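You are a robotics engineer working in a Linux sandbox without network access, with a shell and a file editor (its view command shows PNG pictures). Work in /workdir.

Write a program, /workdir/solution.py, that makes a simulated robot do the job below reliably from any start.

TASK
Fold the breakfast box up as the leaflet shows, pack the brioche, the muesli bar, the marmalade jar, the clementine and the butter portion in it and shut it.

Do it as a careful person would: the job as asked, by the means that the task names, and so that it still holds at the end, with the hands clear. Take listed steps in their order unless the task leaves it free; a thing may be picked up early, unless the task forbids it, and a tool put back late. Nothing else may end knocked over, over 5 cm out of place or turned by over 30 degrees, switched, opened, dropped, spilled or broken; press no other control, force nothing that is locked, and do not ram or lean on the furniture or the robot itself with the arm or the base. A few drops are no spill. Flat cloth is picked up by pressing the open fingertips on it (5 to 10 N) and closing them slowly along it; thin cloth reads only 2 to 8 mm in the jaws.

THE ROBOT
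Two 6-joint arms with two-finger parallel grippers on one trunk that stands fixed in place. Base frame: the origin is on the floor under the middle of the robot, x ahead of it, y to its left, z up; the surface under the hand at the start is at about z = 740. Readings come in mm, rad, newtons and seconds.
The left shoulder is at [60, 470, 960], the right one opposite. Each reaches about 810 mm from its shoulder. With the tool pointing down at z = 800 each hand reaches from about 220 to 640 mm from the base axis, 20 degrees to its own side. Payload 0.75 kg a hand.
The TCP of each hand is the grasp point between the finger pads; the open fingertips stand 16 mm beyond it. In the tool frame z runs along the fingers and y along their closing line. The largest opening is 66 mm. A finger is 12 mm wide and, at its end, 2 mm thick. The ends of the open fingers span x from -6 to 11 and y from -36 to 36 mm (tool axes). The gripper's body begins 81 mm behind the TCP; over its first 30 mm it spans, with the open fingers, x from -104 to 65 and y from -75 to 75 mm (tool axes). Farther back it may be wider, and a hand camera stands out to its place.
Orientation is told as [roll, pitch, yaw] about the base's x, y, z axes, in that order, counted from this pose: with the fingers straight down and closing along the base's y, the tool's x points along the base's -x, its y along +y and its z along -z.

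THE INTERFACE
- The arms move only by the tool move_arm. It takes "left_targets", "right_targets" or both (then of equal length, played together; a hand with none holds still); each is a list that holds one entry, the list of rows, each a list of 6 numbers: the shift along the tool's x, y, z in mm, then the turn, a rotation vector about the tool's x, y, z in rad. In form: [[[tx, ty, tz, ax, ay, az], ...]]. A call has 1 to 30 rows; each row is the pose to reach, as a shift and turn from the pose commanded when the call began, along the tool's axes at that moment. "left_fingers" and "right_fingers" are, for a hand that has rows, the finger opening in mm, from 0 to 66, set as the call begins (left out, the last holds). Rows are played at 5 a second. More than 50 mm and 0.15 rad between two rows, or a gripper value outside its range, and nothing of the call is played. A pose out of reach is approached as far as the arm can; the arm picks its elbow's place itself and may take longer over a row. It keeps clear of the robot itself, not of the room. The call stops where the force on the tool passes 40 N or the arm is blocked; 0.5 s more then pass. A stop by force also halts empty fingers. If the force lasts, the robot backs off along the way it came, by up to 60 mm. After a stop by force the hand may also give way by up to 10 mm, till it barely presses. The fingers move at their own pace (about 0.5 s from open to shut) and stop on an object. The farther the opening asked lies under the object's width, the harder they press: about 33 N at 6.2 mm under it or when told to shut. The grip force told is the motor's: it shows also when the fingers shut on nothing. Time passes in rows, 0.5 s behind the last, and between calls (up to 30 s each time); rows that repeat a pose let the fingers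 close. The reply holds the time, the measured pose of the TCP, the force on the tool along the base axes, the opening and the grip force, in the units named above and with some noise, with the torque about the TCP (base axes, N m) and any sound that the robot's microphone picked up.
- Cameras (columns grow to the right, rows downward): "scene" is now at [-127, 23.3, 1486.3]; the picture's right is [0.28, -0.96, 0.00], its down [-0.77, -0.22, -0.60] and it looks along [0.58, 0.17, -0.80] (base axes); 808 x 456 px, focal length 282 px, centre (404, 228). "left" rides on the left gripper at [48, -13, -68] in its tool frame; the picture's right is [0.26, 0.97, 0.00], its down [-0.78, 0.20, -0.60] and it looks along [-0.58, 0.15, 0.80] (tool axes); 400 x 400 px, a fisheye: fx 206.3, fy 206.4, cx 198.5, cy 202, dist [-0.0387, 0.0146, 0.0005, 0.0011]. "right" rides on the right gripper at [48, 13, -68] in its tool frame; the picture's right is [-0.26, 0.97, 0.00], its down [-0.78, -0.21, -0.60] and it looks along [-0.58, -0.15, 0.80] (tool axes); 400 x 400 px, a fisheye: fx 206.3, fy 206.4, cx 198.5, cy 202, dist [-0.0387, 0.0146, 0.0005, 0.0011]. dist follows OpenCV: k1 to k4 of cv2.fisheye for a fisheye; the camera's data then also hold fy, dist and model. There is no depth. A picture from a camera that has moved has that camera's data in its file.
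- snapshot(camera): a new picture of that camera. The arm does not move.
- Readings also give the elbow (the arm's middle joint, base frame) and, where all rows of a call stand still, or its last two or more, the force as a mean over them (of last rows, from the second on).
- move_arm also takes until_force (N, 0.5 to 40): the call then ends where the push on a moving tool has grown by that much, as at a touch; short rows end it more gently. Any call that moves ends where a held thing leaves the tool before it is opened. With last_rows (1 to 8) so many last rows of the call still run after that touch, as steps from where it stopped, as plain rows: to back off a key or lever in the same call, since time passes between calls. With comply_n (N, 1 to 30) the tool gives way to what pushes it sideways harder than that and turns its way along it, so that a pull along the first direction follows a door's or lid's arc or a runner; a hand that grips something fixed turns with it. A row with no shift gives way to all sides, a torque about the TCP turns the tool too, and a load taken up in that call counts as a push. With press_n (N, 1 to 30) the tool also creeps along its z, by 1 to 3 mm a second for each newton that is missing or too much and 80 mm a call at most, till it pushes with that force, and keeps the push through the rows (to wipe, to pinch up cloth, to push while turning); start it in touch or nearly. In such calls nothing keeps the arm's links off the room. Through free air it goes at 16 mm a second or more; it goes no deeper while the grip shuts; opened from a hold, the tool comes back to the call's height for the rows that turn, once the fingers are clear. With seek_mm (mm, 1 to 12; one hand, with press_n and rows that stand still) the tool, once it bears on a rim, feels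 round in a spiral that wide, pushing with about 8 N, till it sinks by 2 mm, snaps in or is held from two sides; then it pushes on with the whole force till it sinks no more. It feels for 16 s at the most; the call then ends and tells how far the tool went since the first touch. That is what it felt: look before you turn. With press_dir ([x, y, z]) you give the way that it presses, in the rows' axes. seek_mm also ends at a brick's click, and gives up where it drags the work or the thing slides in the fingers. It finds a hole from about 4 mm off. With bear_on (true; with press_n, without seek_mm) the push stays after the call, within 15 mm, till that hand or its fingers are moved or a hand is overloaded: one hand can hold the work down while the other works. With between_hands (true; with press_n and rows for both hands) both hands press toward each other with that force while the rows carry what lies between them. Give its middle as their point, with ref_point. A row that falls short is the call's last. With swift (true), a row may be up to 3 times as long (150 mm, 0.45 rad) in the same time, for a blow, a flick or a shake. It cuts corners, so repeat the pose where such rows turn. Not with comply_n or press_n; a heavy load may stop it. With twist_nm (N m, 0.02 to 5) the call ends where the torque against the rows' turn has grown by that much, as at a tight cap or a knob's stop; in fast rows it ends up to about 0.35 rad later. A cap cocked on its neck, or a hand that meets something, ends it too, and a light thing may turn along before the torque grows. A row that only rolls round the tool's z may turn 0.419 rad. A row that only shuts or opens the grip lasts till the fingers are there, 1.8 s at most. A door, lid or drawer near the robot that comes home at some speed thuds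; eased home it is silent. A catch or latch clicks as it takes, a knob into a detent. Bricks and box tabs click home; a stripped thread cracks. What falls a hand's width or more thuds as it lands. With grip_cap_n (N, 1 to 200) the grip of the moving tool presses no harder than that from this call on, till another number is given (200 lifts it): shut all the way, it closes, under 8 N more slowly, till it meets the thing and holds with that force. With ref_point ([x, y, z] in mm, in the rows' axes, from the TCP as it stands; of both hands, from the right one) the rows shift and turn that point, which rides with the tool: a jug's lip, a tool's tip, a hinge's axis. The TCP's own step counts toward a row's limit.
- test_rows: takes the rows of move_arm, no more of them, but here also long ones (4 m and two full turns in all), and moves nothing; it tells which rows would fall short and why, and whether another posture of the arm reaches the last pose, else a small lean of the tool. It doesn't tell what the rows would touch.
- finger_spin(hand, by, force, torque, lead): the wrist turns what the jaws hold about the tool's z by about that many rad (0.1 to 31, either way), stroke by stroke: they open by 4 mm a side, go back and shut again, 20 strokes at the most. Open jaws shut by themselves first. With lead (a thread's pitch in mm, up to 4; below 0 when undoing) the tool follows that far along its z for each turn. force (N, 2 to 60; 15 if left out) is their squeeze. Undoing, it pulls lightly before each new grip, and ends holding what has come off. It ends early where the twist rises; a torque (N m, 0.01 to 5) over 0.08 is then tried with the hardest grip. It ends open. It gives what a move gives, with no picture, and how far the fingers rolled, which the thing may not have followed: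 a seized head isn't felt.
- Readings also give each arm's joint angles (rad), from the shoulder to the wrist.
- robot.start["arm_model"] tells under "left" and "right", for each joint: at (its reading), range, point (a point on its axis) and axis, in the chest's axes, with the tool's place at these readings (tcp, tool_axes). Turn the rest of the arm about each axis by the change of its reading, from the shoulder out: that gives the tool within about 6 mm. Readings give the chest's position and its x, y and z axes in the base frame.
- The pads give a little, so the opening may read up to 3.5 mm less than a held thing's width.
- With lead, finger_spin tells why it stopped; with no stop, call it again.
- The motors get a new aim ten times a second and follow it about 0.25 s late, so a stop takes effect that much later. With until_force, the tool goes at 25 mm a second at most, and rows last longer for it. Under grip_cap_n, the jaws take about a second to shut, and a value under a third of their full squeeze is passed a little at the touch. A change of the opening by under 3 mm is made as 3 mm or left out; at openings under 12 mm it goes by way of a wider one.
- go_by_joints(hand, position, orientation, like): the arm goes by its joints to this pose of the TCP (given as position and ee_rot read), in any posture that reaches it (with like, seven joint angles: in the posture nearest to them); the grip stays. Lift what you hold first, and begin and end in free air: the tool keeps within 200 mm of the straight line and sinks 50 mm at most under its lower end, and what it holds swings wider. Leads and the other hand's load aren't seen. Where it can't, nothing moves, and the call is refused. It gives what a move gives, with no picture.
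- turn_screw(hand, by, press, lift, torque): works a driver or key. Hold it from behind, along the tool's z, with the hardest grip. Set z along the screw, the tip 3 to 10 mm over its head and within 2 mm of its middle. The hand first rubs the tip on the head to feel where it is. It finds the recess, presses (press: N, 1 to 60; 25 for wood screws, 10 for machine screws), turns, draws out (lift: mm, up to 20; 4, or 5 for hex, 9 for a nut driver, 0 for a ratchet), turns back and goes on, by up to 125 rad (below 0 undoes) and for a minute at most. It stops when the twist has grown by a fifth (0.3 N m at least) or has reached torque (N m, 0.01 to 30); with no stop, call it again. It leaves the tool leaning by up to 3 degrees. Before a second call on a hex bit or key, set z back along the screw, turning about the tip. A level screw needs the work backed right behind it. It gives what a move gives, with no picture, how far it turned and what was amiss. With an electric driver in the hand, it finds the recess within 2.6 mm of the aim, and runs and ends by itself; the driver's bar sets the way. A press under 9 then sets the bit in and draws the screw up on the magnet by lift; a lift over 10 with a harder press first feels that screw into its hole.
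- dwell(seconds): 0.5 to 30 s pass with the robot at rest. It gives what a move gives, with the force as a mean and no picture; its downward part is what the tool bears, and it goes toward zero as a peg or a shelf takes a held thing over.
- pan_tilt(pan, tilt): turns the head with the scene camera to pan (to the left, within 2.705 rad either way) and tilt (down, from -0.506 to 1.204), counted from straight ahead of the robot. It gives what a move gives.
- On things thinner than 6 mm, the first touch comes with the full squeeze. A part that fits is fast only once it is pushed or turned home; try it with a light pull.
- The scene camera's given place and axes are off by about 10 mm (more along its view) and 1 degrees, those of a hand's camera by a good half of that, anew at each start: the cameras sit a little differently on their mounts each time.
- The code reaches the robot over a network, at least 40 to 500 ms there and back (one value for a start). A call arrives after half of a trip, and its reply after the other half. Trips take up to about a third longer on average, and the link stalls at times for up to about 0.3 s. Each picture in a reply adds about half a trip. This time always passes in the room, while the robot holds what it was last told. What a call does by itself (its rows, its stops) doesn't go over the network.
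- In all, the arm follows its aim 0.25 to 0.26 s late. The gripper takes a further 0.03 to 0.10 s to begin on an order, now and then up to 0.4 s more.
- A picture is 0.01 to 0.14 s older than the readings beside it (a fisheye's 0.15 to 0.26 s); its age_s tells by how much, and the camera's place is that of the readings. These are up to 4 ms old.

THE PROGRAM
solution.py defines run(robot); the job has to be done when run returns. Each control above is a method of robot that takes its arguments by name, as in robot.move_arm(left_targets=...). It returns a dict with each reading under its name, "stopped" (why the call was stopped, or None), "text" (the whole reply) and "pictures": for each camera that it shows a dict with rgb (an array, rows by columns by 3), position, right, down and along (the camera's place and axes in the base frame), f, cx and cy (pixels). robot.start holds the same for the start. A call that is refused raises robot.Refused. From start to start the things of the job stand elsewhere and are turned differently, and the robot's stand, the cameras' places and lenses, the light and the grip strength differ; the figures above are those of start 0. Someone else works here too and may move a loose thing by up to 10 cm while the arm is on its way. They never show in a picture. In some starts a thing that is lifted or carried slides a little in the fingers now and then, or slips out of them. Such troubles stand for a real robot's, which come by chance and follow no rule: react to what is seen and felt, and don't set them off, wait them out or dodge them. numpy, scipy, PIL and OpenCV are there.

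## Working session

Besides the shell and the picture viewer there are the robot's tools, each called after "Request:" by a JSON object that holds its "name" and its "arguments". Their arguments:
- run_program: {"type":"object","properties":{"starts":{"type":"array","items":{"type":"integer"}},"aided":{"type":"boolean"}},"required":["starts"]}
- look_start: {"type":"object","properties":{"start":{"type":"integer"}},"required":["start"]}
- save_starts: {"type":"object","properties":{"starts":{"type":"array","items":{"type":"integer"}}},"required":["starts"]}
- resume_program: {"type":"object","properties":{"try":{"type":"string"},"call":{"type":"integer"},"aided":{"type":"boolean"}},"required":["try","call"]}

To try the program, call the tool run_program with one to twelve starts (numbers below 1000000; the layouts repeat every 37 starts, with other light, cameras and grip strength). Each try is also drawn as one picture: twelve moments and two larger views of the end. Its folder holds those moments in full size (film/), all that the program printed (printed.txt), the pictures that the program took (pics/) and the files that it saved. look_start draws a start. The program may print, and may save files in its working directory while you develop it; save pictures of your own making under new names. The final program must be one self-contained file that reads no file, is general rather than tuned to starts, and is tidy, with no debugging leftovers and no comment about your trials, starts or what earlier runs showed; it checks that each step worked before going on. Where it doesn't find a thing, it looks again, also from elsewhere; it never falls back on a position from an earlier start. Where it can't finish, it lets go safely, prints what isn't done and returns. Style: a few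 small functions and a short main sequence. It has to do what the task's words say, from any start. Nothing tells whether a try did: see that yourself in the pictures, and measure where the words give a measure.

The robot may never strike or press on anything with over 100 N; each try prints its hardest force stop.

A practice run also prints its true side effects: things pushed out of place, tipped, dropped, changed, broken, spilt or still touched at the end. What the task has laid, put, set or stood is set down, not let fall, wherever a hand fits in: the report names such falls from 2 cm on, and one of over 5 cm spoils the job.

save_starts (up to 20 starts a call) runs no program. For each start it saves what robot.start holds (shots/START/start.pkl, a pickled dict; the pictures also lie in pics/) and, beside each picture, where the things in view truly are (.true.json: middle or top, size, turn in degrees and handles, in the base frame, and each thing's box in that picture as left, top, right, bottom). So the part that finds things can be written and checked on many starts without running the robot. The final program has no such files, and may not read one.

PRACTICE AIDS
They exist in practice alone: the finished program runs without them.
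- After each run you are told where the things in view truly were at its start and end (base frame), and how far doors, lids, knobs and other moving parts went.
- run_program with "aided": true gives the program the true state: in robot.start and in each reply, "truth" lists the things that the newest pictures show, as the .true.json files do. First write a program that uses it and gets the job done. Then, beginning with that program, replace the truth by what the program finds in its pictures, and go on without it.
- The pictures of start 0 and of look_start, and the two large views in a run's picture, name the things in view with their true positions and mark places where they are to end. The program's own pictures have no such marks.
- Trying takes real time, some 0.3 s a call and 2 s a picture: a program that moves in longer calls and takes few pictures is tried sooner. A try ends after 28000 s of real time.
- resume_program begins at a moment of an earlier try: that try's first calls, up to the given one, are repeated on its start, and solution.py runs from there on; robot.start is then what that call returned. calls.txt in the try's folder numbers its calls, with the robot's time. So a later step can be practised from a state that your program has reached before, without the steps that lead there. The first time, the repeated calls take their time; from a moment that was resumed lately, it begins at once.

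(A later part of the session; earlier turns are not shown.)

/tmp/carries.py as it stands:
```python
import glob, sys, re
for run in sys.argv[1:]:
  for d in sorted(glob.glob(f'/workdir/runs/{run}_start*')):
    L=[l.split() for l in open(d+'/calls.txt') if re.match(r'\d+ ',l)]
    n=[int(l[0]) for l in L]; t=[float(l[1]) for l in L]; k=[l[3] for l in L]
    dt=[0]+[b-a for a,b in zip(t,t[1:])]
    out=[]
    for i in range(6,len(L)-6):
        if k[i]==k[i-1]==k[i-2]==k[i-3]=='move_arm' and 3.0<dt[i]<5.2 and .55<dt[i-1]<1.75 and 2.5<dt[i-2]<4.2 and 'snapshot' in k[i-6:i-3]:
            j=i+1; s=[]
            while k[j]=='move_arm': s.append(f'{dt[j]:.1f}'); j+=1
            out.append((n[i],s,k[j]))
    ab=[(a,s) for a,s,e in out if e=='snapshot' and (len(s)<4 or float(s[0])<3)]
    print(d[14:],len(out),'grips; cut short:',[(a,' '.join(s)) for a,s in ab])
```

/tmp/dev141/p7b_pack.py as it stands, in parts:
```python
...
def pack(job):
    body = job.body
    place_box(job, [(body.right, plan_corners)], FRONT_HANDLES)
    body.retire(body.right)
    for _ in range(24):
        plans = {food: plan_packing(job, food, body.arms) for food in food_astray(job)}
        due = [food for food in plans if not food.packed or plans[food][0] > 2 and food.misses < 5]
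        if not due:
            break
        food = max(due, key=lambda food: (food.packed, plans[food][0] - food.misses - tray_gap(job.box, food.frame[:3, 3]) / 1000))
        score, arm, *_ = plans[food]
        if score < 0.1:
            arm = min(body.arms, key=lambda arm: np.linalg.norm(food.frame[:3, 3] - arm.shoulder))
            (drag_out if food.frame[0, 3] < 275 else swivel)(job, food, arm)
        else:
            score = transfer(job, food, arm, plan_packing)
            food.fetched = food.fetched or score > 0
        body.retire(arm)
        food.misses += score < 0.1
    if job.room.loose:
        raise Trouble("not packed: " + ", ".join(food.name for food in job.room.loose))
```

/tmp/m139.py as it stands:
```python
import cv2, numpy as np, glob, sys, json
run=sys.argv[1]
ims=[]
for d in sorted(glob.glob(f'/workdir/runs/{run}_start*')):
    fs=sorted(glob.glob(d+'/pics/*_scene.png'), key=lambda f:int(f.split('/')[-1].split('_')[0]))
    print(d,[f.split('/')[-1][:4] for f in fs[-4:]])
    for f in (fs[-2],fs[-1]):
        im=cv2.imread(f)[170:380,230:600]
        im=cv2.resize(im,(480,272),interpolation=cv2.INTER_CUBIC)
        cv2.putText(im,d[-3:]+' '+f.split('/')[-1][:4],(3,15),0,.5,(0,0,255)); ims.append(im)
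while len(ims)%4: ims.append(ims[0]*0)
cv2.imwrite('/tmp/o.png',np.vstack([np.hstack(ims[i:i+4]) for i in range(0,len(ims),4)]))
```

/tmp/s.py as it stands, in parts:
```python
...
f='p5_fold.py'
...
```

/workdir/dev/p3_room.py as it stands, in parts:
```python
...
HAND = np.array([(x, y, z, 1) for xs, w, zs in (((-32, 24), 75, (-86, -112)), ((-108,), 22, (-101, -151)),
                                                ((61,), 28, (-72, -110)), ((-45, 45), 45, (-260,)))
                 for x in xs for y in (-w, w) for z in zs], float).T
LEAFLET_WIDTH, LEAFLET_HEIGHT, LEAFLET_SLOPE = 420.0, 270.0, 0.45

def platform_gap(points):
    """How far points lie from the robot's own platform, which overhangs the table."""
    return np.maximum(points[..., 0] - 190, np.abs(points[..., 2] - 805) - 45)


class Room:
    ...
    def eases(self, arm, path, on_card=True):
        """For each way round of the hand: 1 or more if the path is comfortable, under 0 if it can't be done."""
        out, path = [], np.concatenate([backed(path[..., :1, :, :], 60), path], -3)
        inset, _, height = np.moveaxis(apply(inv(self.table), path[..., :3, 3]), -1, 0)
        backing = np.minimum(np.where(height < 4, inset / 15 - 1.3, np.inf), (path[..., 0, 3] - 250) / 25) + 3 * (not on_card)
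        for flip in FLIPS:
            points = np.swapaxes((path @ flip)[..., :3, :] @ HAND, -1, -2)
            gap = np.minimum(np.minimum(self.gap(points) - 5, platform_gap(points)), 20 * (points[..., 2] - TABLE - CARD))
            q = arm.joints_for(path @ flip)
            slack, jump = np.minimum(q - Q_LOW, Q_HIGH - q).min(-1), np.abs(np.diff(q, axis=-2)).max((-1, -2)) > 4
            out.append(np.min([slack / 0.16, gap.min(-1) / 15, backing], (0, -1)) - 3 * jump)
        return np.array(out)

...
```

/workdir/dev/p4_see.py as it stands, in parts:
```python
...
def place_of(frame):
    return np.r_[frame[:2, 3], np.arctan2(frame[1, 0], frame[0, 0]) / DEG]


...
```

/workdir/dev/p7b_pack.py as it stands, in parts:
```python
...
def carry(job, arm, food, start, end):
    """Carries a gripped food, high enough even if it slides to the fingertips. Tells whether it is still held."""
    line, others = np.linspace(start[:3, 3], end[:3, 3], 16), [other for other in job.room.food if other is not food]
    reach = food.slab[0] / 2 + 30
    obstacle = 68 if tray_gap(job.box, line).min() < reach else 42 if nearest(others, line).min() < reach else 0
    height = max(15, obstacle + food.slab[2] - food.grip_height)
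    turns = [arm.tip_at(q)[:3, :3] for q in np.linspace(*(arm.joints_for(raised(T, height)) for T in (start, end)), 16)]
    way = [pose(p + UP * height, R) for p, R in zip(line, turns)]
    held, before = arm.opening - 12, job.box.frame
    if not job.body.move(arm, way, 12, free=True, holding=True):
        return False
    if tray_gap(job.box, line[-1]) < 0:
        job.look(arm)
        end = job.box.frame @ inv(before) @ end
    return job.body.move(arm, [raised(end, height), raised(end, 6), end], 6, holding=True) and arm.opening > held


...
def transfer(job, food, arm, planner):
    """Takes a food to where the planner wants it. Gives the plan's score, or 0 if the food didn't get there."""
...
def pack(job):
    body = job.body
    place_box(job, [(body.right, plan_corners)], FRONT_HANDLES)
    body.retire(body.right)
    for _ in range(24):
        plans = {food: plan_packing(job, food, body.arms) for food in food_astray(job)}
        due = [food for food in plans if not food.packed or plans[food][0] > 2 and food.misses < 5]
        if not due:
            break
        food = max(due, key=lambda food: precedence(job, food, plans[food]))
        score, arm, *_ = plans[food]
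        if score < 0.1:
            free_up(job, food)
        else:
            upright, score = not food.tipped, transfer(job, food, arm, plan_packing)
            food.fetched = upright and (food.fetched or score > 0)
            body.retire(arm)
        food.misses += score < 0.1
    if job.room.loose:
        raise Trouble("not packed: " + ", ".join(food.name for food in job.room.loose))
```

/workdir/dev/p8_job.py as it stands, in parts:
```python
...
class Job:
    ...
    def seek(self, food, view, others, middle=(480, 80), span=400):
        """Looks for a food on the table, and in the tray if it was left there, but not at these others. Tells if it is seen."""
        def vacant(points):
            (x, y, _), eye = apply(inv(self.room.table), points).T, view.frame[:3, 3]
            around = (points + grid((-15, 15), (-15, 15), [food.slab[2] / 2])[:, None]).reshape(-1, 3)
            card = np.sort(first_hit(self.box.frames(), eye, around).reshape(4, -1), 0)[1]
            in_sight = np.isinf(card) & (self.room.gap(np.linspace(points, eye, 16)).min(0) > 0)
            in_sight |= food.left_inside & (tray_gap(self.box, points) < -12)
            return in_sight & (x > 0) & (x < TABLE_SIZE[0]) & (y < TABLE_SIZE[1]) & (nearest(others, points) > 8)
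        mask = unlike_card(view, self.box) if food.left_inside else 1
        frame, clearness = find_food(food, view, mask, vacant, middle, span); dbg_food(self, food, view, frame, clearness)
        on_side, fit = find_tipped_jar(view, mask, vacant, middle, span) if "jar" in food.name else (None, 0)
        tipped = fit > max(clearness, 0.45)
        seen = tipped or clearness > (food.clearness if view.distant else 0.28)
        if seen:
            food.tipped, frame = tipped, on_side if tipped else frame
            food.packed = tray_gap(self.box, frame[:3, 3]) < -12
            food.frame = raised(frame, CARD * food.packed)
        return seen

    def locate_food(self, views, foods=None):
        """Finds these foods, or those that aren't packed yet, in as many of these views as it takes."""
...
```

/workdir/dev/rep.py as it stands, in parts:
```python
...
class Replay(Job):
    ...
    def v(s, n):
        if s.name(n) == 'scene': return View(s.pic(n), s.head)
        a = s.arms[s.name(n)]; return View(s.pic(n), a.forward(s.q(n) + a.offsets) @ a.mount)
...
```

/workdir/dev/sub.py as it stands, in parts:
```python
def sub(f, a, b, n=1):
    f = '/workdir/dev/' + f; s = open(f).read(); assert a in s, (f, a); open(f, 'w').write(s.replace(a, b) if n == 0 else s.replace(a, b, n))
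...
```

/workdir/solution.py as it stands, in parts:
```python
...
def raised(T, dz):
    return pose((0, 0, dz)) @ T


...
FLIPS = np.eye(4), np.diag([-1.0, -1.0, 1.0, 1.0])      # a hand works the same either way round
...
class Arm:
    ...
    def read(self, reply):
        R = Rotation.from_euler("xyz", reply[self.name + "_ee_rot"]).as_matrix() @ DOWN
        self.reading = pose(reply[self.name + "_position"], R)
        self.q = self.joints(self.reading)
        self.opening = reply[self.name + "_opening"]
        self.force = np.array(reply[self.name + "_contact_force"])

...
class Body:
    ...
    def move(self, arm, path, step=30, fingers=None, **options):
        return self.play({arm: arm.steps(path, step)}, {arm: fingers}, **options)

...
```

```bash
cd /workdir; python - <<'E'
import sys; sys.path.insert(0,'dev')
from sub import *
sub('dev/p3_room.py', "LEAFLET_WIDTH, LEAFLET_HEIGHT, LEAFLET_SLOPE = 420.0, 270.0, 0.45", "LEAFLET_WIDTH, LEAFLET_HEIGHT, LEAFLET_SLOPE = 420.0, 270.0, 0.45          # with 1 to 2 cm to spare")
sub('dev/p3_room.py', """        for flip in FLIPS:
            points = np.swapaxes((path @ flip)[..., :3, :] @ HAND, -1, -2)
            gap = np.minimum(np.minimum(self.gap(points) - 5, platform_gap(points))""", """        berth = -10 if self.nudged and not on_card else 5
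        for flip in FLIPS:
            points = np.swapaxes((path @ flip)[..., :3, :] @ HAND, -1, -2)
            gap = np.minimum(np.minimum(self.gap(points) - berth, platform_gap(points))""")
E
cat dev/sub.py; git -C /workdir status 2>/dev/null | head -3; diff /tmp/dev141/p3_room.py dev/p3_room.py; ./mk dev/st74.py dev/e74.py; python -c "import ast;ast.parse(open('/workdir/solution.py').read())"
```

```text
def sub(f, a, b, n=1):
    f = '/workdir/dev/' + f; s = open(f).read(); assert a in s, (f, a); open(f, 'w').write(s.replace(a, b) if n == 0 else s.replace(a, b, n))
def swap(f, name, new):
    """Replaces a top-level function or class."""
    import re
    f = '/workdir/dev/' + f; s = open(f).read(); m = re.search(r'^(def|class) %s\b.*?(?=^\S|\Z)' % name, s[:], re.S | re.M)
    i = m.start(); j = re.compile(r'^\S', re.M).search(s, s.index('\n', i)); j = j.start() if j else len(s)
    open(f, 'w').write(s[:i] + (new.strip('\n') + ('\n\n\n' if j < len(s) else '\n') if new else '') + s[j:])
20c20
<         self.leaflet, self.table, self.food = leaflet, table, breakfast()
---
>         self.leaflet, self.table, self.food, self.nudged = leaflet, table, breakfast(), FalseTraceback (most recent call last):
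  File "<stdin>", line 3, in <module>
  File "/workdir/dev/sub.py", line 2, in sub
    f = '/workdir/dev/' + f; s = open(f).read(); assert a in s, (f, a); open(f, 'w').write(s.replace(a, b) if n == 0 else s.replace(a, b, n))
                                 ~~~~^^^
FileNotFoundError: [Errno 2] No such file or directory: '/workdir/dev/dev/p3_room.py'
```

```bash
cd /workdir; python - <<'E'
import sys; sys.path.insert(0,'dev')
from sub import *
sub('p3_room.py', "LEAFLET_WIDTH, LEAFLET_HEIGHT, LEAFLET_SLOPE = 420.0, 270.0, 0.45", "LEAFLET_WIDTH, LEAFLET_HEIGHT, LEAFLET_SLOPE = 420.0, 270.0, 0.45          # with 1 to 2 cm to spare")
sub('p3_room.py', """        for flip in FLIPS:
            points = np.swapaxes((path @ flip)[..., :3, :] @ HAND, -1, -2)
            gap = np.minimum(np.minimum(self.gap(points) - 5, platform_gap(points))""", """        berth = -10 if self.nudged and not on_card else 5
        for flip in FLIPS:
            points = np.swapaxes((path @ flip)[..., :3, :] @ HAND, -1, -2)
            gap = np.minimum(np.minimum(self.gap(points) - berth, platform_gap(points))""")
E
diff /tmp/dev141/p3_room.py dev/p3_room.py; ./mk dev/st74.py dev/e74.py; python -c "import ast;ast.parse(open('/workdir/solution.py').read())"; ls -d runs/*start249 runs/*start3705 runs/*start3709; cat runs/*start249/printed.txt
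```

```text
8c8
< LEAFLET_WIDTH, LEAFLET_HEIGHT, LEAFLET_SLOPE = 420.0, 270.0, 0.45
---
> LEAFLET_WIDTH, LEAFLET_HEIGHT, LEAFLET_SLOPE = 420.0, 270.0, 0.45          # with 1 to 2 cm to spare
20c20
<         self.leaflet, self.table, self.food = leaflet, table, breakfast()
---
>         self.leaflet, self.table, self.food, self.nudged = leaflet, table, breakfast(), False
35a36
>         berth = -10 if self.nudged and not on_card else 5
38c39
<             gap = np.minimum(np.minimum(self.gap(points) - 5, platform_gap(points)), 20 * (points[..., 2] - TABLE - CARD))
---
>             gap = np.minimum(np.minimum(self.gap(points) - berth, platform_gap(points)), 20 * (points[..., 2] - TABLE - CARD))
runs/143_start249
runs/149_start3705
runs/149_start3709
runs/150_start3705
The box is folded, packed and shut.
```

Request:
{"name": "resume_program", "arguments": {"try": "149_start3710", "call": 170}}

```text
start 3710: the program ran to its end; ended at 1016 s after 214 calls; force stops 0; side effects: none; picture: runs/152_start3710/film.png
truly, at the start (base frame, mm): breakfast box middle [264.0, -195.0, 741.0], turned 165.0 degrees; brioche middle [520.0, 138.0, 757.0], turned -144.0 degrees; breakfast box inside top [263.0, -197.0, 743.0], turned 165.0 degrees; muesli bar middle [335.0, 146.0, 749.0], turned 98.0 degrees; marmalade jar middle [547.0, -38.0, 760.0], turned 106.0 degrees; clementine middle [412.0, 190.0, 759.0], turned 159.0 degrees; butter portion middle [246.0, 106.0, 748.0], turned 155.0 degrees; breakfast box inner wall middle [314.0, -12.0, 741.0], turned to -0.0 degrees (shut 90.0, open 0.0); breakfast box front wall middle [297.0, -74.0, 741.0], turned to -0.0 degrees (shut 90.0, open 0.0); breakfast box wall top middle [305.0, -43.0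, 741.0], turned to -0.0 degrees (shut 90.0, open 0.0); breakfast box right front ear middle [170.0, -43.0, 741.0], turned to -0.0 degrees (shut 90.0, open 0.0); breakfast box right side middle [137.0, -161.0, 741.0], turned to 0.0 degrees (shut 90.0, open 0.0); breakfast box left front ear middle [422.0, -111.0, 741.0], turned to -0.0 degrees (shut 90.0, open 0.0); breakfast box left side middle [390.0, -230.0, 741.0], turned to 0.0 degrees (shut 90.0, open 0.0); breakfast box back wall middle [230.0, -317.0, 741.0], turned to -0.0 degrees (shut 90.0, open 0.0); breakfast box left back ear middle [357.0, -348.0, 741.0], turned to 0.0 degrees (shut 90.0, open 0.0)
truly, at the end (base frame, mm): breakfast box middle [311.0, -115.0, 742.0], turned 172.0 degrees; brioche middle [520.0, 138.0, 757.0], turned -144.0 degrees; breakfast box inside top [310.0, -117.0, 743.0], turned 172.0 degrees; muesli bar middle [276.0, 300.0, 749.0], turned 180.0 degrees; marmalade jar middle [391.0, 290.0, 760.0], turned -22.0 degrees; clementine middle [412.0, 190.0, 759.0], turned 159.0 degrees; butter portion middle [514.0, 258.0, 748.0], turned -90.0 degrees; breakfast box left lid wing middle [395.0, -379.0, 742.0], turned to 0.1 degrees (shut 90.0, open 0.0); leaflet middle [649.0, -338.0, 873.0], turned -88.0 degrees; breakfast box left back ear middle [398.0, -251.0, 770.0], turned to -2.9 degrees (shut 90.0, open 0.0); name card middle [326.0, 567.0, 766.0], turned -92.0 degrees; hopper lid middle [442.0, 581.0, 756.0], turned -92.0 degrees; breakfast box lid middle [277.0, -359.0, 741.0], turned to 0.2 degrees (shut 90.0, open 0.0); breakfast box lid flap middle [261.0, -474.0, 742.0], turned to 0.0 degrees (shut 90.0, open 0.0); name card middle [278.0, 568.0, 766.0], turned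 -92.0 degrees; card holder middle [302.0, 568.0, 748.0], turned -92.0 degrees
truly, parts that move: breakfast box inner wall turns from 90 (shut) to 0 (open) degrees: -0 at the start, -0 to 0.1 on the way, 0.1 at the end; breakfast box front wall turns from 90 (shut) to 0 (open) degrees: -0 at the start, -0 to 0.5 on the way, 0.5 at the end; breakfast box wall top turns from 90 (shut) to 0 (open) degrees: -0 at the start, -0 to 0.2 on the way, 0.2 at the end; breakfast box right front ear turns from 90 (shut) to 0 (open) degrees: -0 at the start, -0 to 0.6 on the way, 0.6 at the end; breakfast box right side turns from 90 (shut) to 0 (open) degrees: 0 at the start, 0 to 0.6 on the way, 0.6 at the end; breakfast box left front ear turns from 90 (shut) to 0 (open) degrees: -0 at the start, -7.9 to -0 on the way, -7.9 at the end; breakfast box left side turns from 90 (shut) to 0 (open) degrees: 0 at the start, 0 to 84.5 on the way, 84.5 at the end; breakfast box back wall turns from 90 (shut) to 0 (open) degrees: -0 at the start, -0.2 to -0 on the way, -0.2 at the end
```

```bash
cd /workdir; cut -c1-150 runs/152_start3710/log.txt
```

```text
== trial 8 t=382
    side 9 S [ 630. -105.   68.] 0.32 | up [625. -78.] 0.89
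plan -1.473490153956116 False
leaflet [ 528.9 -347.8   10. ]
    side 11 S [ 630. -105.   68.] 0.31 | up [625. -78.] 0.89
plan -1.473490153956116 False
leaflet [ 553.3 -334.4    4.7]
    side 17 S [ 630. -105.   68.] 0.31 | up [625. -78.] 0.89
plan 0.7914084078209369 False
    side 21 H [603. -87.  22.] 0.35 | up [627. -77.] 0.97
marmalade jar right 0.63 [627. -77.   0.] [300. 200.  90.] tilt 48
grip  g8.3 e[2 2 2] F[-6 -5  4] o39 
set  g8.4 e[ 0  0 -3] F[-5 -8  4] o39 
    side 32 S [281. 220. -40.] 0.34 | up [296. 200.] 0.95
moved 0.6287372569140413 right False
    side 35 H [310. 181. 123.] 0.37 | up [300. 200.] 0.92
marmalade jar left 1.00 [300. 200.   0.] [320. 204. -78.] tilt 45
grip  g6.5 e[ 0 -2 -2] F[-2  1  0] o39 
  !! left hand out of reach, approached as far as the arm can: row 24 (row 24: the arm would meet the robot's body; short by 1.0 mm and 0.087 rad)
set  g6.4 e[0 0 0] F[ 3 -7  0] o39 
== lay 0
    side 43 S [ 290.  193. -145.] 0.66 | up [267. 178.] 0.75
    side 46 H [ 289.  188. -140.] 0.72 | up [274. 182.] 0.53
marmalade jar left 1.20 [ 289.  188. -140.] [ 400.  290. -150.] tilt 0
grip  g8.0 e[ 0  4 -4] F[ 0 -1  3] o40 
set  g8.0 e[-1  1 -1] F[2 0 2] o40 
== turn (400, 290, -150) 1.1996205933288728
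    side 55 S [ 401.  294. -162.] 0.66 | up [374. 282.] 0.82
plan 1.1994167742614648 False
    side 58 H [ 399.  291. -150.] 0.66 | up [470. 262.] 0.57
    side 62 H [ 398.  292. -148.] 0.76 | up [482. 265.] 0.57
marmalade jar left 0.84 [ 398.  292. -148.] [ 381.  281. -148.] tilt 45
grip  g8.3 e[ 0 -1 -1] F[-3  3  2] o40 
set  g6.1 e[-1 -1 -1] F[-7  1  4] o39 
    side 72 S [384. 313. -47.] 0.33 | up [397. 291.] 0.93
moved 0.84 left False
    side 75 H [ 406.  322. -100.] 0.42 | up [399. 290.] 0.93
marmalade jar left 1.00 [399. 290.   0.] [416. 301. -58.] tilt 45
grip  g6.3 e[-1 -1  0] F[-5  1  2] o39 
set  g5.8 e[-1  0  0] F[-3  2  2] o39 
== lay 1
    side 85 S [ 402.  294. -150.] 0.64 | up [376. 279.] 0.83
    side 88 H [ 399.  289. -155.] 0.69 | up [389. 286.] 0.38
    side 92 H [ 394.  296. -140.] 0.72 | up [386. 284.] 0.42
marmalade jar left 1.20 [ 394.  296. -140.] [400. 290.  20.] tilt 0
grip  g9.3 e[-2  2 -3] F[ 0 -1  2] o39 
set  g8.6 e[-2  0 -1] F[2 0 2] o39 
== turn (400, 290, 20) 1.199126356433816
    side 102 S [400. 287.  17.] 0.63 | up [481. 248.] 0.55
plan 0.84 True
    side 106 H [400. 291.  18.] 0.80 | up [491. 265.] 0.44
marmalade jar left 0.84 [400. 291.  18.] [417. 302.  33.] tilt 45
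grip  g7.7 e[ 0  0 -1] F[-5  1  3] o39 
set  g8.3 e[0 0 0] F[-5  2  5] o39 
    side 116 S [ 420.  311. -132.] 0.28 | up [399. 292.] 0.93
moved 0.84 left False
    side 120 H [ 425.  316. -132.] 0.38 | up [402. 292.] 0.94
marmalade jar left 1.00 [402. 292.   0.] [418. 303. -57.] tilt 45
grip  g7.0 e[ 1 -1 -2] F[-5  1  2] o40 
set  g6.7 e[ 0  1 -1] F[-3  3  2] o39 
== lay 1
    side 130 S [ 428.  307. -150.] 0.65 | up [401. 292.] 0.81
    side 133 H [ 426.  302. -157.] 0.76 | up [415. 296.] 0.34
    side 136 H [ 423.  304. -145.] 0.78 | up [417. 290.] 0.34
marmalade jar left 0.96 [ 423.  304. -145.] [560.  20.  50.] tilt 30
grip  g7.8 e[ 0  2 -1] F[-4  2  2] o40 
set  g8.2 e[ 0  2 -2] F[-9  9  3] o40 
== turn (560, 20, 50) 0.9600000000000001
    side 146 S [557.  24.  57.] 0.66 | up [481. 248.] 0.54
plan 0.9600000000000001 True
    side 150 H [559.  19.  52.] 0.84 | up [568.  30.] 0.42
marmalade jar left 0.96 [559.  19.  52.] [ 320.  200. -120.] tilt 30
grip  g8.4 e[ 3  2 -1] F[ 2 -2  1] o40 
set  g7.9 e[-1  3 -1] F[-5  5  4] o40 
    side 160 S [ 317.  204. -113.] 0.64 | up [481. 248.] 0.54
moved 0.9600000000000001 left True
    side 161 S [ 317.  204. -112.] 0.63 | up [481. 248.] 0.54
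plan 0.84 True
    side 164 H [ 321.  198. -130.] 0.85 | up [311. 188.] 0.39
marmalade jar left 0.84 [ 321.  198. -130.] [ 313.  180. -115.] tilt 45
grip  g8.9 e[ 2 -1 -2] F[-2  3  4] o40 
set  g7.9 e[-1  0 -1] F[-4  2  4] o40 
    side 174 S [357. 198. 170.] 0.33 | up [319. 198.] 0.95
moved 0.84 left False
    side 178 H [ 320.  227. -100.] 0.39 | up [323. 198.] 0.91
marmalade jar left 1.00 [323. 198.   0.] [342. 203. -76.] tilt 45
grip  g6.3 e[ 1  0 -1] F[-1  1  3] o39 
  !! left hand out of reach, approached as far as the arm can: row 26 (row 26: the arm would meet the robot's body; short by 1.0 mm and 0.052 rad)
set  g6.0 e[0 0 0] F[ 3 -7 -5] o39 
== lay 0
    side 186 S [ 313.  193. -147.] 0.64 | up [289. 179.] 0.75
    side 190 H [ 308.  194. -140.] 0.84 | up [303. 180.] 0.39
marmalade jar left 1.20 [ 308.  194. -140.] [400. 290. 100.] tilt 0
grip  g8.8 e[-1  3 -3] F[-1  1  4] o41 
set  g8.2 e[-1  1 -2] F[ 0 -1  4] o41 
== turn (400, 290, 100) 1.1995866652019285
    side 200 S [394. 292. 100.] 0.72 | up [481. 248.] 0.55
plan 0.84 True
    side 204 H [394. 289.  93.] 0.88 | up [481. 270.] 0.42
marmalade jar left 0.84 [394. 289.  93.] [374. 293. 168.] tilt 45
grip  g6.6 e[ 0  0 -2] F[-2  0  1] o39 
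set  g6.4 e[ 0  0 -1] F[-6  2  2] o39 
    side 214 S [410. 268. 100.] 0.37 | up [391. 290.] 0.93
moved 0.84 left False
== end 214 t=1016
```

```bash
cd /workdir; python /tmp/carries.py 143 | grep 249; ls runs/143_start249/pics/*.png | sed 's/.*\///;s/.png//' | sort -n | tail -75 | tr '\n' ' '; cat dev/vv.py dev/vs.py
```

```text
143_start249 10 grips; cut short: []
452_right 453_scene 461_right 462_scene 463_scene 467_right 468_scene 474_right 475_scene 480_left 481_scene 487_right 488_scene 498_scene 502_left 503_scene 509_right 510_scene 520_scene 524_left 525_scene 532_right 533_scene 542_scene 546_right 547_scene 553_right 554_scene 556_scene 557_scene 560_right 568_right 569_scene 573_scene 574_scene 577_left 586_scene 587_scene 590_right 599_scene 600_scene 603_left 607_right 614_right 615_scene 619_scene 620_scene 623_left 626_left 636_scene 637_scene 640_right 649_right 650_scene 654_scene 655_scene 658_left 669_scene 670_scene 673_right 682_right 683_scene 687_scene 688_scene 692_left 702_scene 703_scene 707_right 715_right 716_scene 720_scene 721_scene 725_left 726_scene 739_scene import cv2, numpy as np, glob, sys
d = sys.argv[1]; ims = []
for n in sys.argv[2:]:
    f = glob.glob(f'/workdir/runs/{d}/pics/{int(n):03d}_*.png')[0]; im = cv2.imread(f)
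    if 'scene' in f: im = cv2.resize(im[130:330, 330:530], (400, 400), interpolation=cv2.INTER_CUBIC)
    cv2.putText(im, n, (3, 15), 0, .5, (0, 255, 255)); ims.append(im)
while len(ims) % 3: ims.append(ims[0] * 0)
cv2.imwrite('/tmp/o.png', np.vstack([np.hstack(ims[i:i + 3]) for i in range(0, len(ims), 3)]))
import cv2, numpy as np, glob, sys
d = sys.argv[1]; x0, y0, w, h = map(int, sys.argv[2].split(',')); ims = []
for n in sys.argv[3:]:
    f = glob.glob(f'/workdir/runs/{d}/pics/{int(n):03d}_*.png')[0]; im = cv2.imread(f)
    im = cv2.resize(im[y0:y0 + h, x0:x0 + w] if 'scene' in f else im, (440, 440 * h // w), interpolation=cv2.INTER_CUBIC)
    cv2.putText(im, n, (3, 15), 0, .5, (0, 0, 255)); ims.append(im)
while len(ims) % 3: ims.append(ims[0] * 0)
cv2.imwrite('/tmp/o.png', np.vstack([np.hstack(ims[i:i + 3]) for i in range(0, len(ims), 3)]))
```

```bash
cd /workdir; cat runs/149_start3709/printed.txt runs/149_start3705/printed.txt; python /tmp/m139.py 149 >/dev/null
```

```text
Trouble: not packed: marmalade jar
Trouble: not packed: marmalade jar
Trouble: not packed: marmalade jar
Not done: pack the food; shut the lid
Trouble: not packed: clementine
Trouble: not packed: clementine
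Trouble: not packed: clementine
Not done: pack the food; shut the lid
```

View /tmp/o.png

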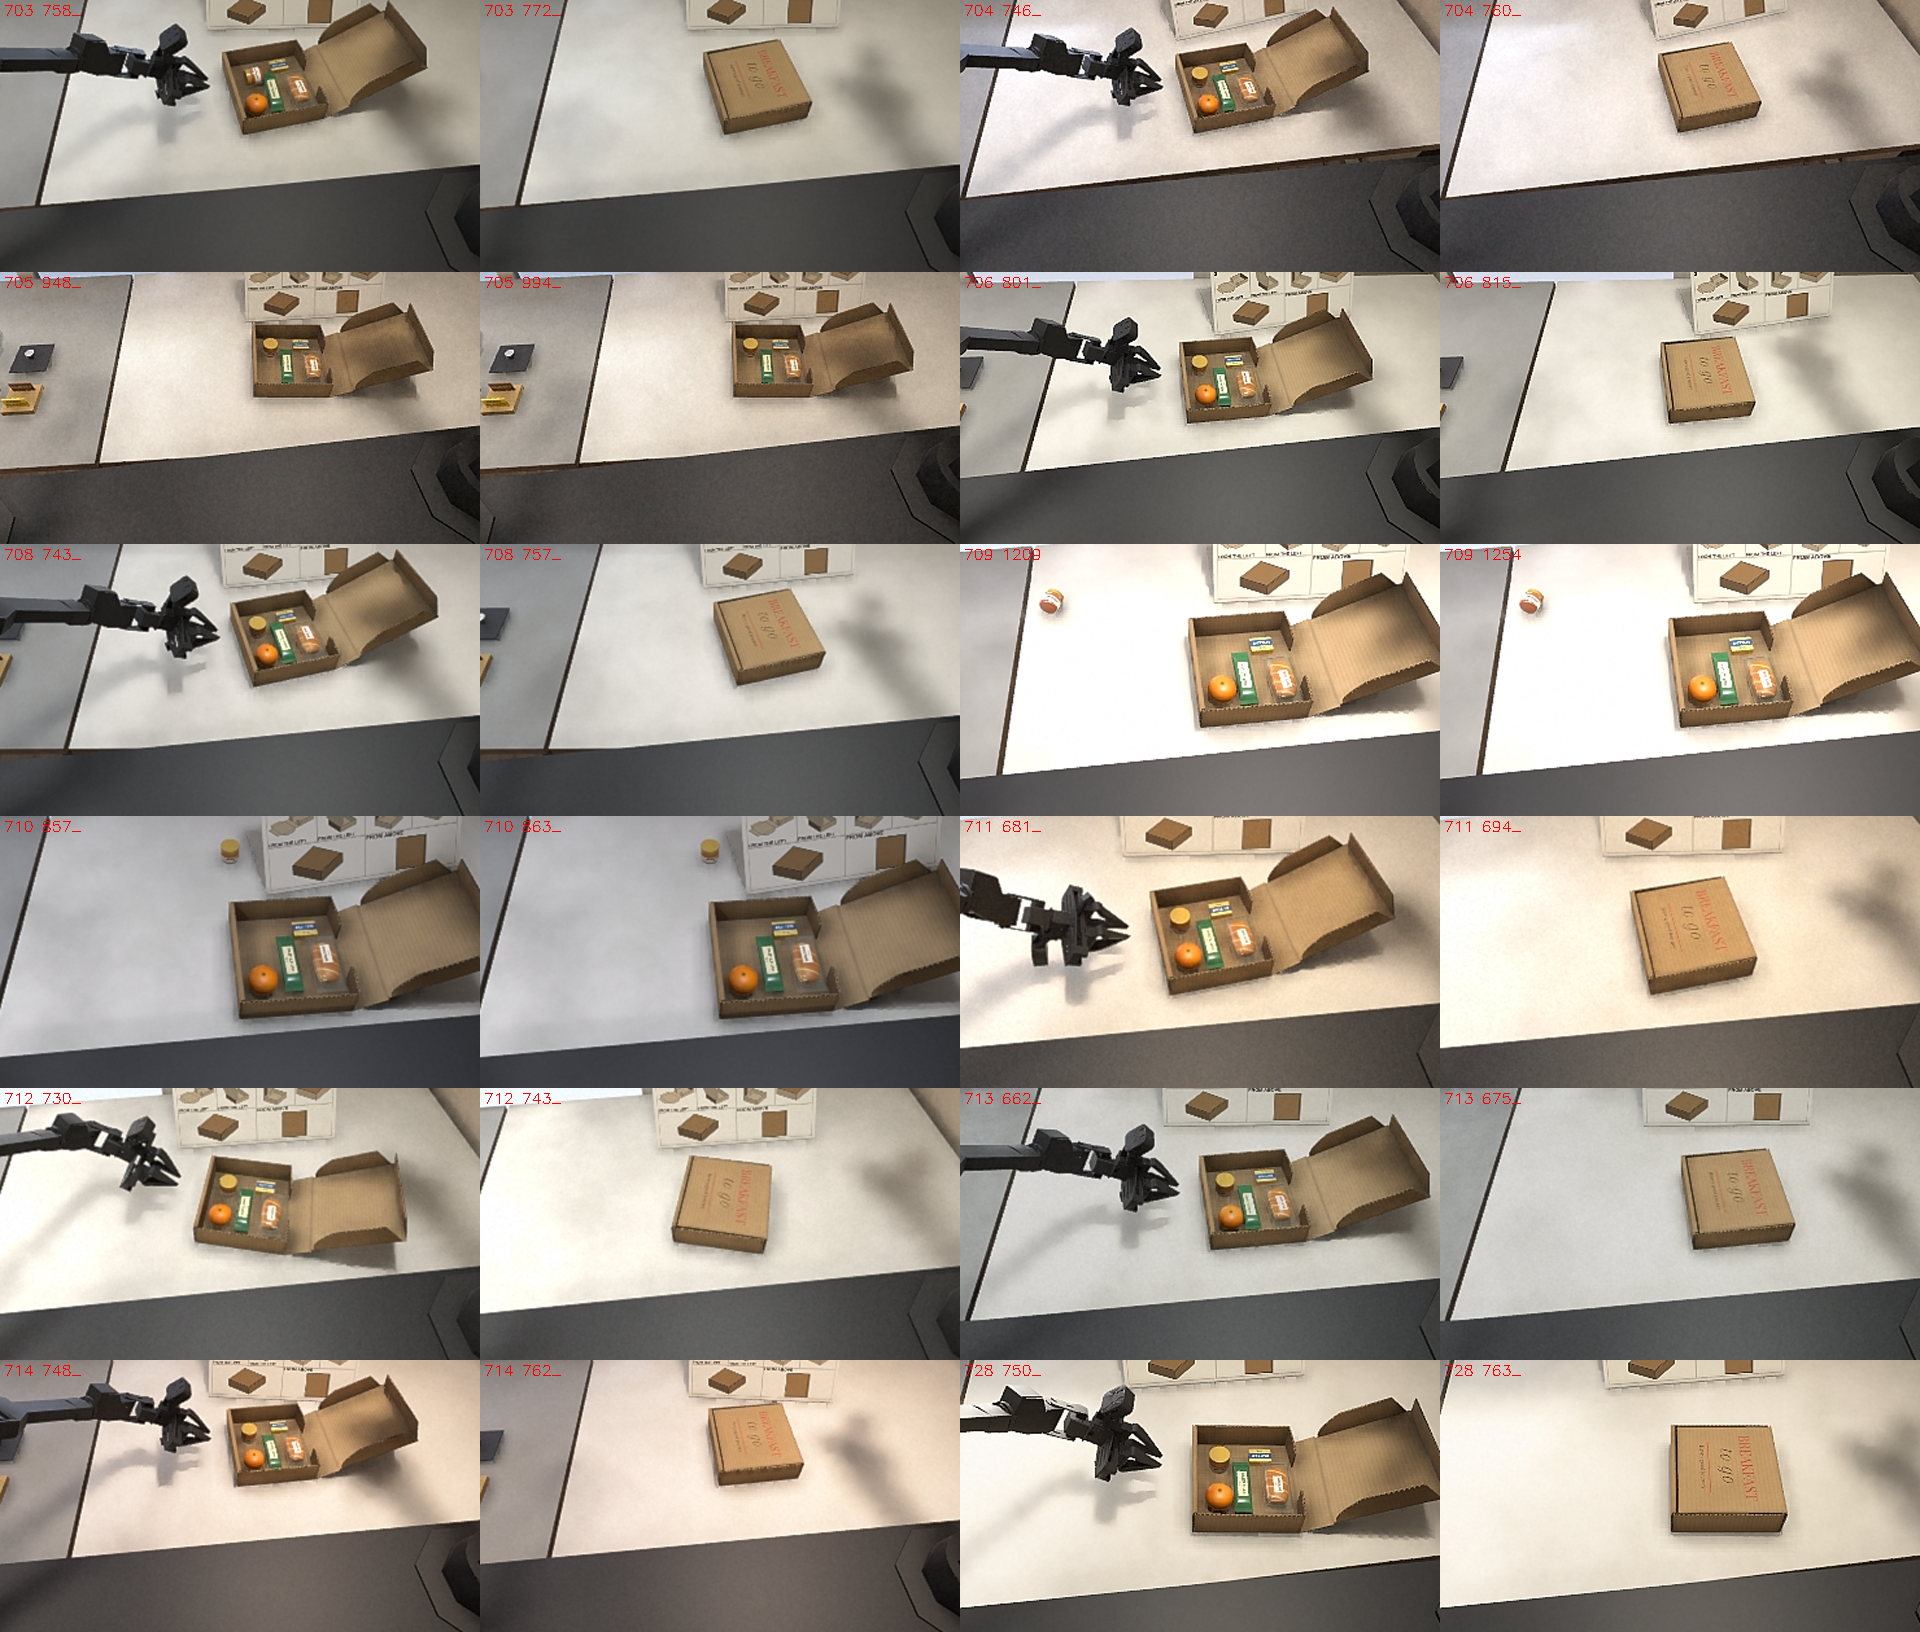

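```bash
cd /workdir; nproc; ls -d runs/14[1-9]_* | tr '\n' ' '; cat > /tmp/t_fp.py <<'E'
run = os.environ['RUN']; job = Replay(run); out = []
_ft, _ff, last = find_tipped_jar, find_food, [None]
def find_food(food, *a):
    last[0] = _ff(food, *a); return last[0]
def find_tipped_jar(view, *a):
    F, c = _ft(view, *a); out.append((round(float(c), 2), round(float(last[0][1]), 2), N, tuple(place_of(F).round().tolist()))); return F, c
first = [n for n in job.ns if 'left' in job.files[n]][0]
ns = [[n for n in job.ns if n < first][-1]] + [n for name in ('left', 'right') for n in [n for n in job.ns if name in job.files[n]][:5]]
jar = job.room.food[3]
for N in ns:
    job.locate_food([job.v(N)], [f for f in job.room.food[:3] if f.frame is None] or [job.room.food[0]])
    job.seek(jar, job.v(N), job.room.food[:3])
print(run, 'scene', out[0][:2], 'worst', sorted([o for o in out if o[0] > o[1] - 0.1])[-2:])
E
time (ls runs | grep -E '^14[1-9]_' | OMP_NUM_THREADS=1 xargs -P 4 -I{} sh -c 'RUN={} timeout 250 python dev/rep.py /tmp/t_fp.py 2>&1 | tail -1')
```

```text
< truncated: earlier output is in /tmp/bash_jobs.1000/e8af573b5682/stdout >
0, 15, (458.0, -309.0, -135.0)), (0.26, 0.29, 19, (236.0, 87.0, 27.0))]
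141_start185 scene (0.33, 0.89) worst [(0.28, 0.35, 23, (567.0, 169.0, 143.0)), (0.29, 0.11, 12, (377.0, 80.0, -33.0))]
141_start192 scene (0.25, 0.8) worst [(0.2, 0.0, 15, (308.0, -21.0, -67.0)), (0.22, 0.22, 23, (272.0, -99.0, -83.0))]
141_start211 scene (0.29, 0.81) worst [(0.23, 0.29, 23, (670.0, 172.0, 138.0)), (0.3, 0.36, 12, (430.0, 214.0, -90.0))]
141_start209 scene (0.32, 0.79) worst [(0.12, 0.01, 16, (564.0, 73.0, -62.0)), (0.14, 0.04, 19, (720.0, -139.0, -92.0))]
141_start205 scene (0.29, 0.84) worst [(0.15, 0.0, 35, (693.0, -262.0, -92.0)), (0.22, 0.29, 23, (336.0, 67.0, -40.0))]
141_start216 scene (0.27, 0.9) worst [(0.16, 0.03, 15, (647.0, -213.0, 57.0)), (0.2, 0.1, 12, (453.0, 103.0, -148.0))]
141_start220 scene (0.3, 0.86) worst [(0.33, 0.39, 24, (580.0, 66.0, -47.0)), (0.36, 0.25, 37, (453.0, 218.0, 60.0))]
141_start217 scene (0.33, 0.87) worst [(0.21, 0.28, 36, (312.0, 64.0, -13.0)), (0.29, 0.1, 12, (354.0, 88.0, 157.0))]
141_start221 scene (0.3, 0.91) worst []
143_start143 scene (0.38, 0.67) worst [(0.33, 0.13, 12, (302.0, 105.0, 85.0)), (0.35, 0.11, 23, (351.0, 87.0, 157.0))]
142_start180 scene (0.33, 0.89) worst [(0.26, 0.09, 23, (352.0, 89.0, 157.0)), (0.26, 0.28, 19, (317.0, 101.0, -10.0))]
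143_start222 scene (0.35, 0.86) worst [(0.31, 0.1, 12, (376.0, 81.0, -33.0)), (0.31, 0.32, 23, (340.0, 112.0, 62.0))]
143_start223 scene (0.34, 0.9) worst [(0.22, 0.14, 28, (274.0, -310.0, -42.0)), (0.33, 0.12, 12, (290.0, 129.0, 93.0))]
143_start224 scene (0.35, 0.85) worst [(0.16, 0.03, 12, (430.0, 40.0, -170.0)), (0.3, 0.3, 19, (232.0, 98.0, 27.0))]
143_start242 scene (0.32, 0.88) worst [(0.09, 0.0, 36, (411.0, 62.0, -3.0)), (0.33, 0.31, 23, (333.0, 64.0, -47.0))]
143_start229 scene (0.23, 0.63) worst [(0.08, 0.01, 34, (597.0, -268.0, 95.0)), (0.19, 0.0, 14, (312.0, -23.0, -63.0))]
143_start246 scene (0.25, 0.6) worst [(0.12, 0.0, 16, (574.0, 132.0, -93.0)), (0.19, 0.07, 19, (319.0, 142.0, -50.0))]
143_start249 scene (0.31, 0.92) worst [(0.11, 0.04, 15, (329.0, -13.0, -85.0)), (0.43, 0.46, 12, (363.0, 130.0, -123.0))]
143_start253 scene (0.31, 0.87) worst [(0.18, 0.09, 12, (433.0, 212.0, -2.0)), (0.21, 0.2, 19, (535.0, 355.0, 135.0))]
IndexError: list index out of range
IndexError: list index out of range
IndexError: list index out of range
IndexError: list index out of range
143_start248 scene (0.3, 0.88) worst [(0.27, 0.26, 12, (407.0, 214.0, 157.0)), (0.27, 0.32, 23, (376.0, 224.0, -23.0))]
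143_start257 scene (0.33, 0.89) worst [(0.26, 0.2, 23, (609.0, -315.0, -148.0)), (0.27, 0.21, 32, (324.0, 110.0, 175.0))]
143_start258 scene (0.28, 0.42) worst []
148_start186 scene (0.3, 0.86) worst [(0.2, 0.14, 19, (262.0, -294.0, -42.0)), (0.31, 0.15, 12, (301.0, 127.0, 115.0))]
148_start185 scene (0.34, 0.88) worst [(0.1, 0.03, 15, (177.0, -124.0, -57.0)), (0.28, 0.11, 12, (377.0, 81.0, -33.0))]
148_start187 scene (0.26, 0.82) worst [(0.16, 0.0, 15, (596.0, -108.0, 92.0)), (0.27, 0.29, 19, (234.0, 90.0, 20.0))]
148_start209 scene (0.32, 0.8) worst [(0.12, 0.01, 16, (564.0, 72.0, -62.0)), (0.17, 0.01, 19, (320.0, 143.0, -50.0))]
148_start192 scene (0.25, 0.8) worst [(0.19, 0.0, 15, (307.0, -25.0, -55.0)), (0.22, 0.21, 23, (272.0, -100.0, -82.0))]
148_start205 scene (0.29, 0.84) worst [(0.15, 0.0, 35, (693.0, -262.0, -85.0)), (0.21, 0.29, 23, (336.0, 67.0, -42.0))]
148_start211 scene (0.29, 0.79) worst [(0.22, 0.29, 24, (670.0, 172.0, 138.0)), (0.3, 0.35, 12, (431.0, 213.0, -90.0))]
148_start216 scene (0.31, 0.91) worst [(0.23, 0.1, 12, (478.0, 206.0, 173.0)), (0.25, 0.33, 19, (550.0, 367.0, 125.0))]
148_start217 scene (0.33, 0.86) worst [(0.22, 0.3, 36, (349.0, 89.0, -173.0)), (0.23, 0.0, 16, (299.0, -72.0, -32.0))]
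148_start220 scene (0.29, 0.86) worst [(0.32, 0.39, 24, (580.0, 65.0, -47.0)), (0.35, 0.23, 37, (453.0, 219.0, 57.0))]
148_start221 scene (0.32, 0.91) worst []
149_start3703 scene (0.3, 0.85) worst [(0.1, 0.01, 43, (617.0, -271.0, 125.0))]
Still running in the background as job /tmp/bash_jobs.1000/e8af573b5682 (pid 24287).
```

```bash
cd /workdir; kill -- -$(cat /tmp/bash_jobs.1000/e8af573b5682/pid) 2>/dev/null; grep 149_ /tmp/bash_jobs.1000/e8af573b5682/stdout | cut -c1-150; head -3 /tmp/bash_jobs.1000/e8af573b5682/stdout | tail -2 | rev | cut -c1-150 | rev; python - <<'E'
import sys; sys.path.insert(0,'dev')
from sub import *
sub('p8_job.py', "fit > max(clearness, 0.45)", "fit > max(clearness, 0.5)")
sub('p7b_pack.py', """            upright, score = not food.tipped, transfer(job, food, arm, plan_packing)
            food.fetched = upright and (food.fetched or score > 0)""", """            score = transfer(job, food, arm, plan_packing)
            food.fetched = not food.tipped and (food.fetched or score > 0)""")
sub('p7b_pack.py', """    return job.body.move(arm, [raised(end, height), raised(end, 6), end], 6, holding=True) and arm.opening > held""",
"""    down = [raised(end, height), raised(end, 6), end]
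    return arm.opening > held and job.body.move(arm, down, 6, holding=True) and arm.opening > held""")
E
./final; python -m pyflakes solution.py 2>&1 | head; python -c "import solution"; grep -n "print(\|open(\|truth\|rp(\|fp(\|dbg" solution.py; grep -n "#" solution.py | grep -v -- "-----" | cut -c1-170; head -8 solution.py; wc -l solution.py; awk 'length>135' solution.py | wc -l; cp solution.py /tmp/sol_153.py; mkdir -p /tmp/dev153; cp dev/p[0-9]*.py /tmp/dev153/
ls runs | sed 's/.*start//' | sort -n | uniq | tr '\n' ' '
```

```text
runs/141_start143 runs/141_start185 runs/141_start186 runs/141_start187 runs/141_start192 runs/141_start205 runs/141_start209 runs/141_start211 runs/1
149_start3703 scene (0.3, 0.85) worst [(0.1, 0.01, 43, (617.0, -271.0, 125.0))]
149_start3705 scene (0.31, 0.8) worst []
python3.13: No module named pyflakes
869:    alike = np.interp(np.abs(ratios), (0.3, 0.7, 1.5, 2.6), (0, 1, 1, 0)) * np.exp(-(ratios.imag * np.abs(colours) / 0.11) ** 2)
955:    lifts = [pose(UP * z) for z in np.interp(np.linspace(88, 145, 25), (92, 120, 129, 136), (0, 10, 10, 0))]
1222:    force = -np.interp(over, (0, 18, 45, 70, 126), (1.5, 3, 2, 0.5, 0)), 0, -np.interp(over, (0, 60, 126), (0, 4, 7))
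1223:    lean, crease = np.interp(front + over, (24, 90, 180, 216, 250), (46, 42, 18, 4, -6)), box.crease("front")
1224:    hand = across(apply(bent(front - 90), tip + (0, 50, 0)), lean, -np.interp(lean, (0, 15, 30, 45), (38, 33, 22, 5)))
1405:    back, reach = min(angle, 90), np.interp(angle, (30, 90, 110, 125, 150), (150, 110, 60, 60, 120))
1407:    force = np.interp(angle, (30, 90, 110), (0, 2, 4)) * bent(angle)[:3, 2]
1409:    return crease @ across(p, np.interp(angle, (30, 90, 150), (82, 45, 0))), crease[:3, :3] @ force
1844:            print("Trouble:", trouble)
1860:            print("Not done:", "; ".join(what for what, _ in STEPS[done:]))
1862:    print("The box is folded, packed and shut.")
93:TIP = pose((4, 0, 16))                  # all hand poses are of the point between the fingertips
94:FLIPS = np.eye(4), np.diag([-1.0, -1.0, 1.0, 1.0])      # a hand works the same either way round
98:STIFFNESS = np.array([64.0, 265.0, 227.0, 70.0, 30.0, 10.0])     # of the joints, N m/rad
322:# Its frame lies on the table under the middle of the floor: y points to the front wall, x to the far side.
331:PANELS = {      # name: parent, a point of the crease, the way that the panel runs from it, outline
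404:# A colour is log(red / green) + i log(green / blue), with the table taken as grey.
408:ON_SIDE = pose(20 * UP, ry(90 * DEG)) @ pose(-20 * UP)          # a jar that has tipped over, its lid toward x
409:# Rings round the jar: radius, height, which way they face (-1 down, 0 out, 1 up), and their weights for jam and gold.
453:LEAFLET_WIDTH, LEAFLET_HEIGHT, LEAFLET_SLOPE = 420.0, 270.0, 0.45          # with 1 to 2 cm to spare
1458:FINGER = ((0, 2, -6, 6), (-12, 7, -10, 8), (-24, 12, -15, 10), (-39, 19, -21, 12), (-55, 24, -26, 14))   # z, thickness, x from, to
"""Folds the breakfast box as its leaflet shows, packs the five foods in it and shuts the lid.

Card springs back, so each crease is bent well past its place and held there a while. The box is kept as a model of
hinged panels that is fitted to the pictures before each grip; the first pictures also calibrate arms and cameras.
Before each fold the box is moved to where the arms have room for it, and food in its way is set aside.
"""
import re
from contextlib import suppress
1862 solution.py
0
0 1 2 3 4 5 6 7 8 9 10 11 12 13 14 15 16 17 18 19 20 21 22 23 24 25 26 27 28 29 30 31 32 33 34 35 36 37 38 41 42 43 45 48 50 51 53 55 56 57 58 59 60 61 64 68 76 77 81 83 84 85 86 89 90 91 100 101 102 103 104 105 106 107 108 109 110 111 112 113 114 115 116 117 118 119 120 121 122 123 124 125 126 127 128 129 130 131 132 133 134 135 136 137 138 139 140 141 142 143 144 145 147 158 180 185 186 187 192 205 209 211 216 217 220 221 222 223 224 229 242 246 248 249 253 257 258 3703 3704 3705 3706 3708 3709 3710 3711 3712 3713 3714 3728 bash: rev: command not found
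bash: rev: command not found
```

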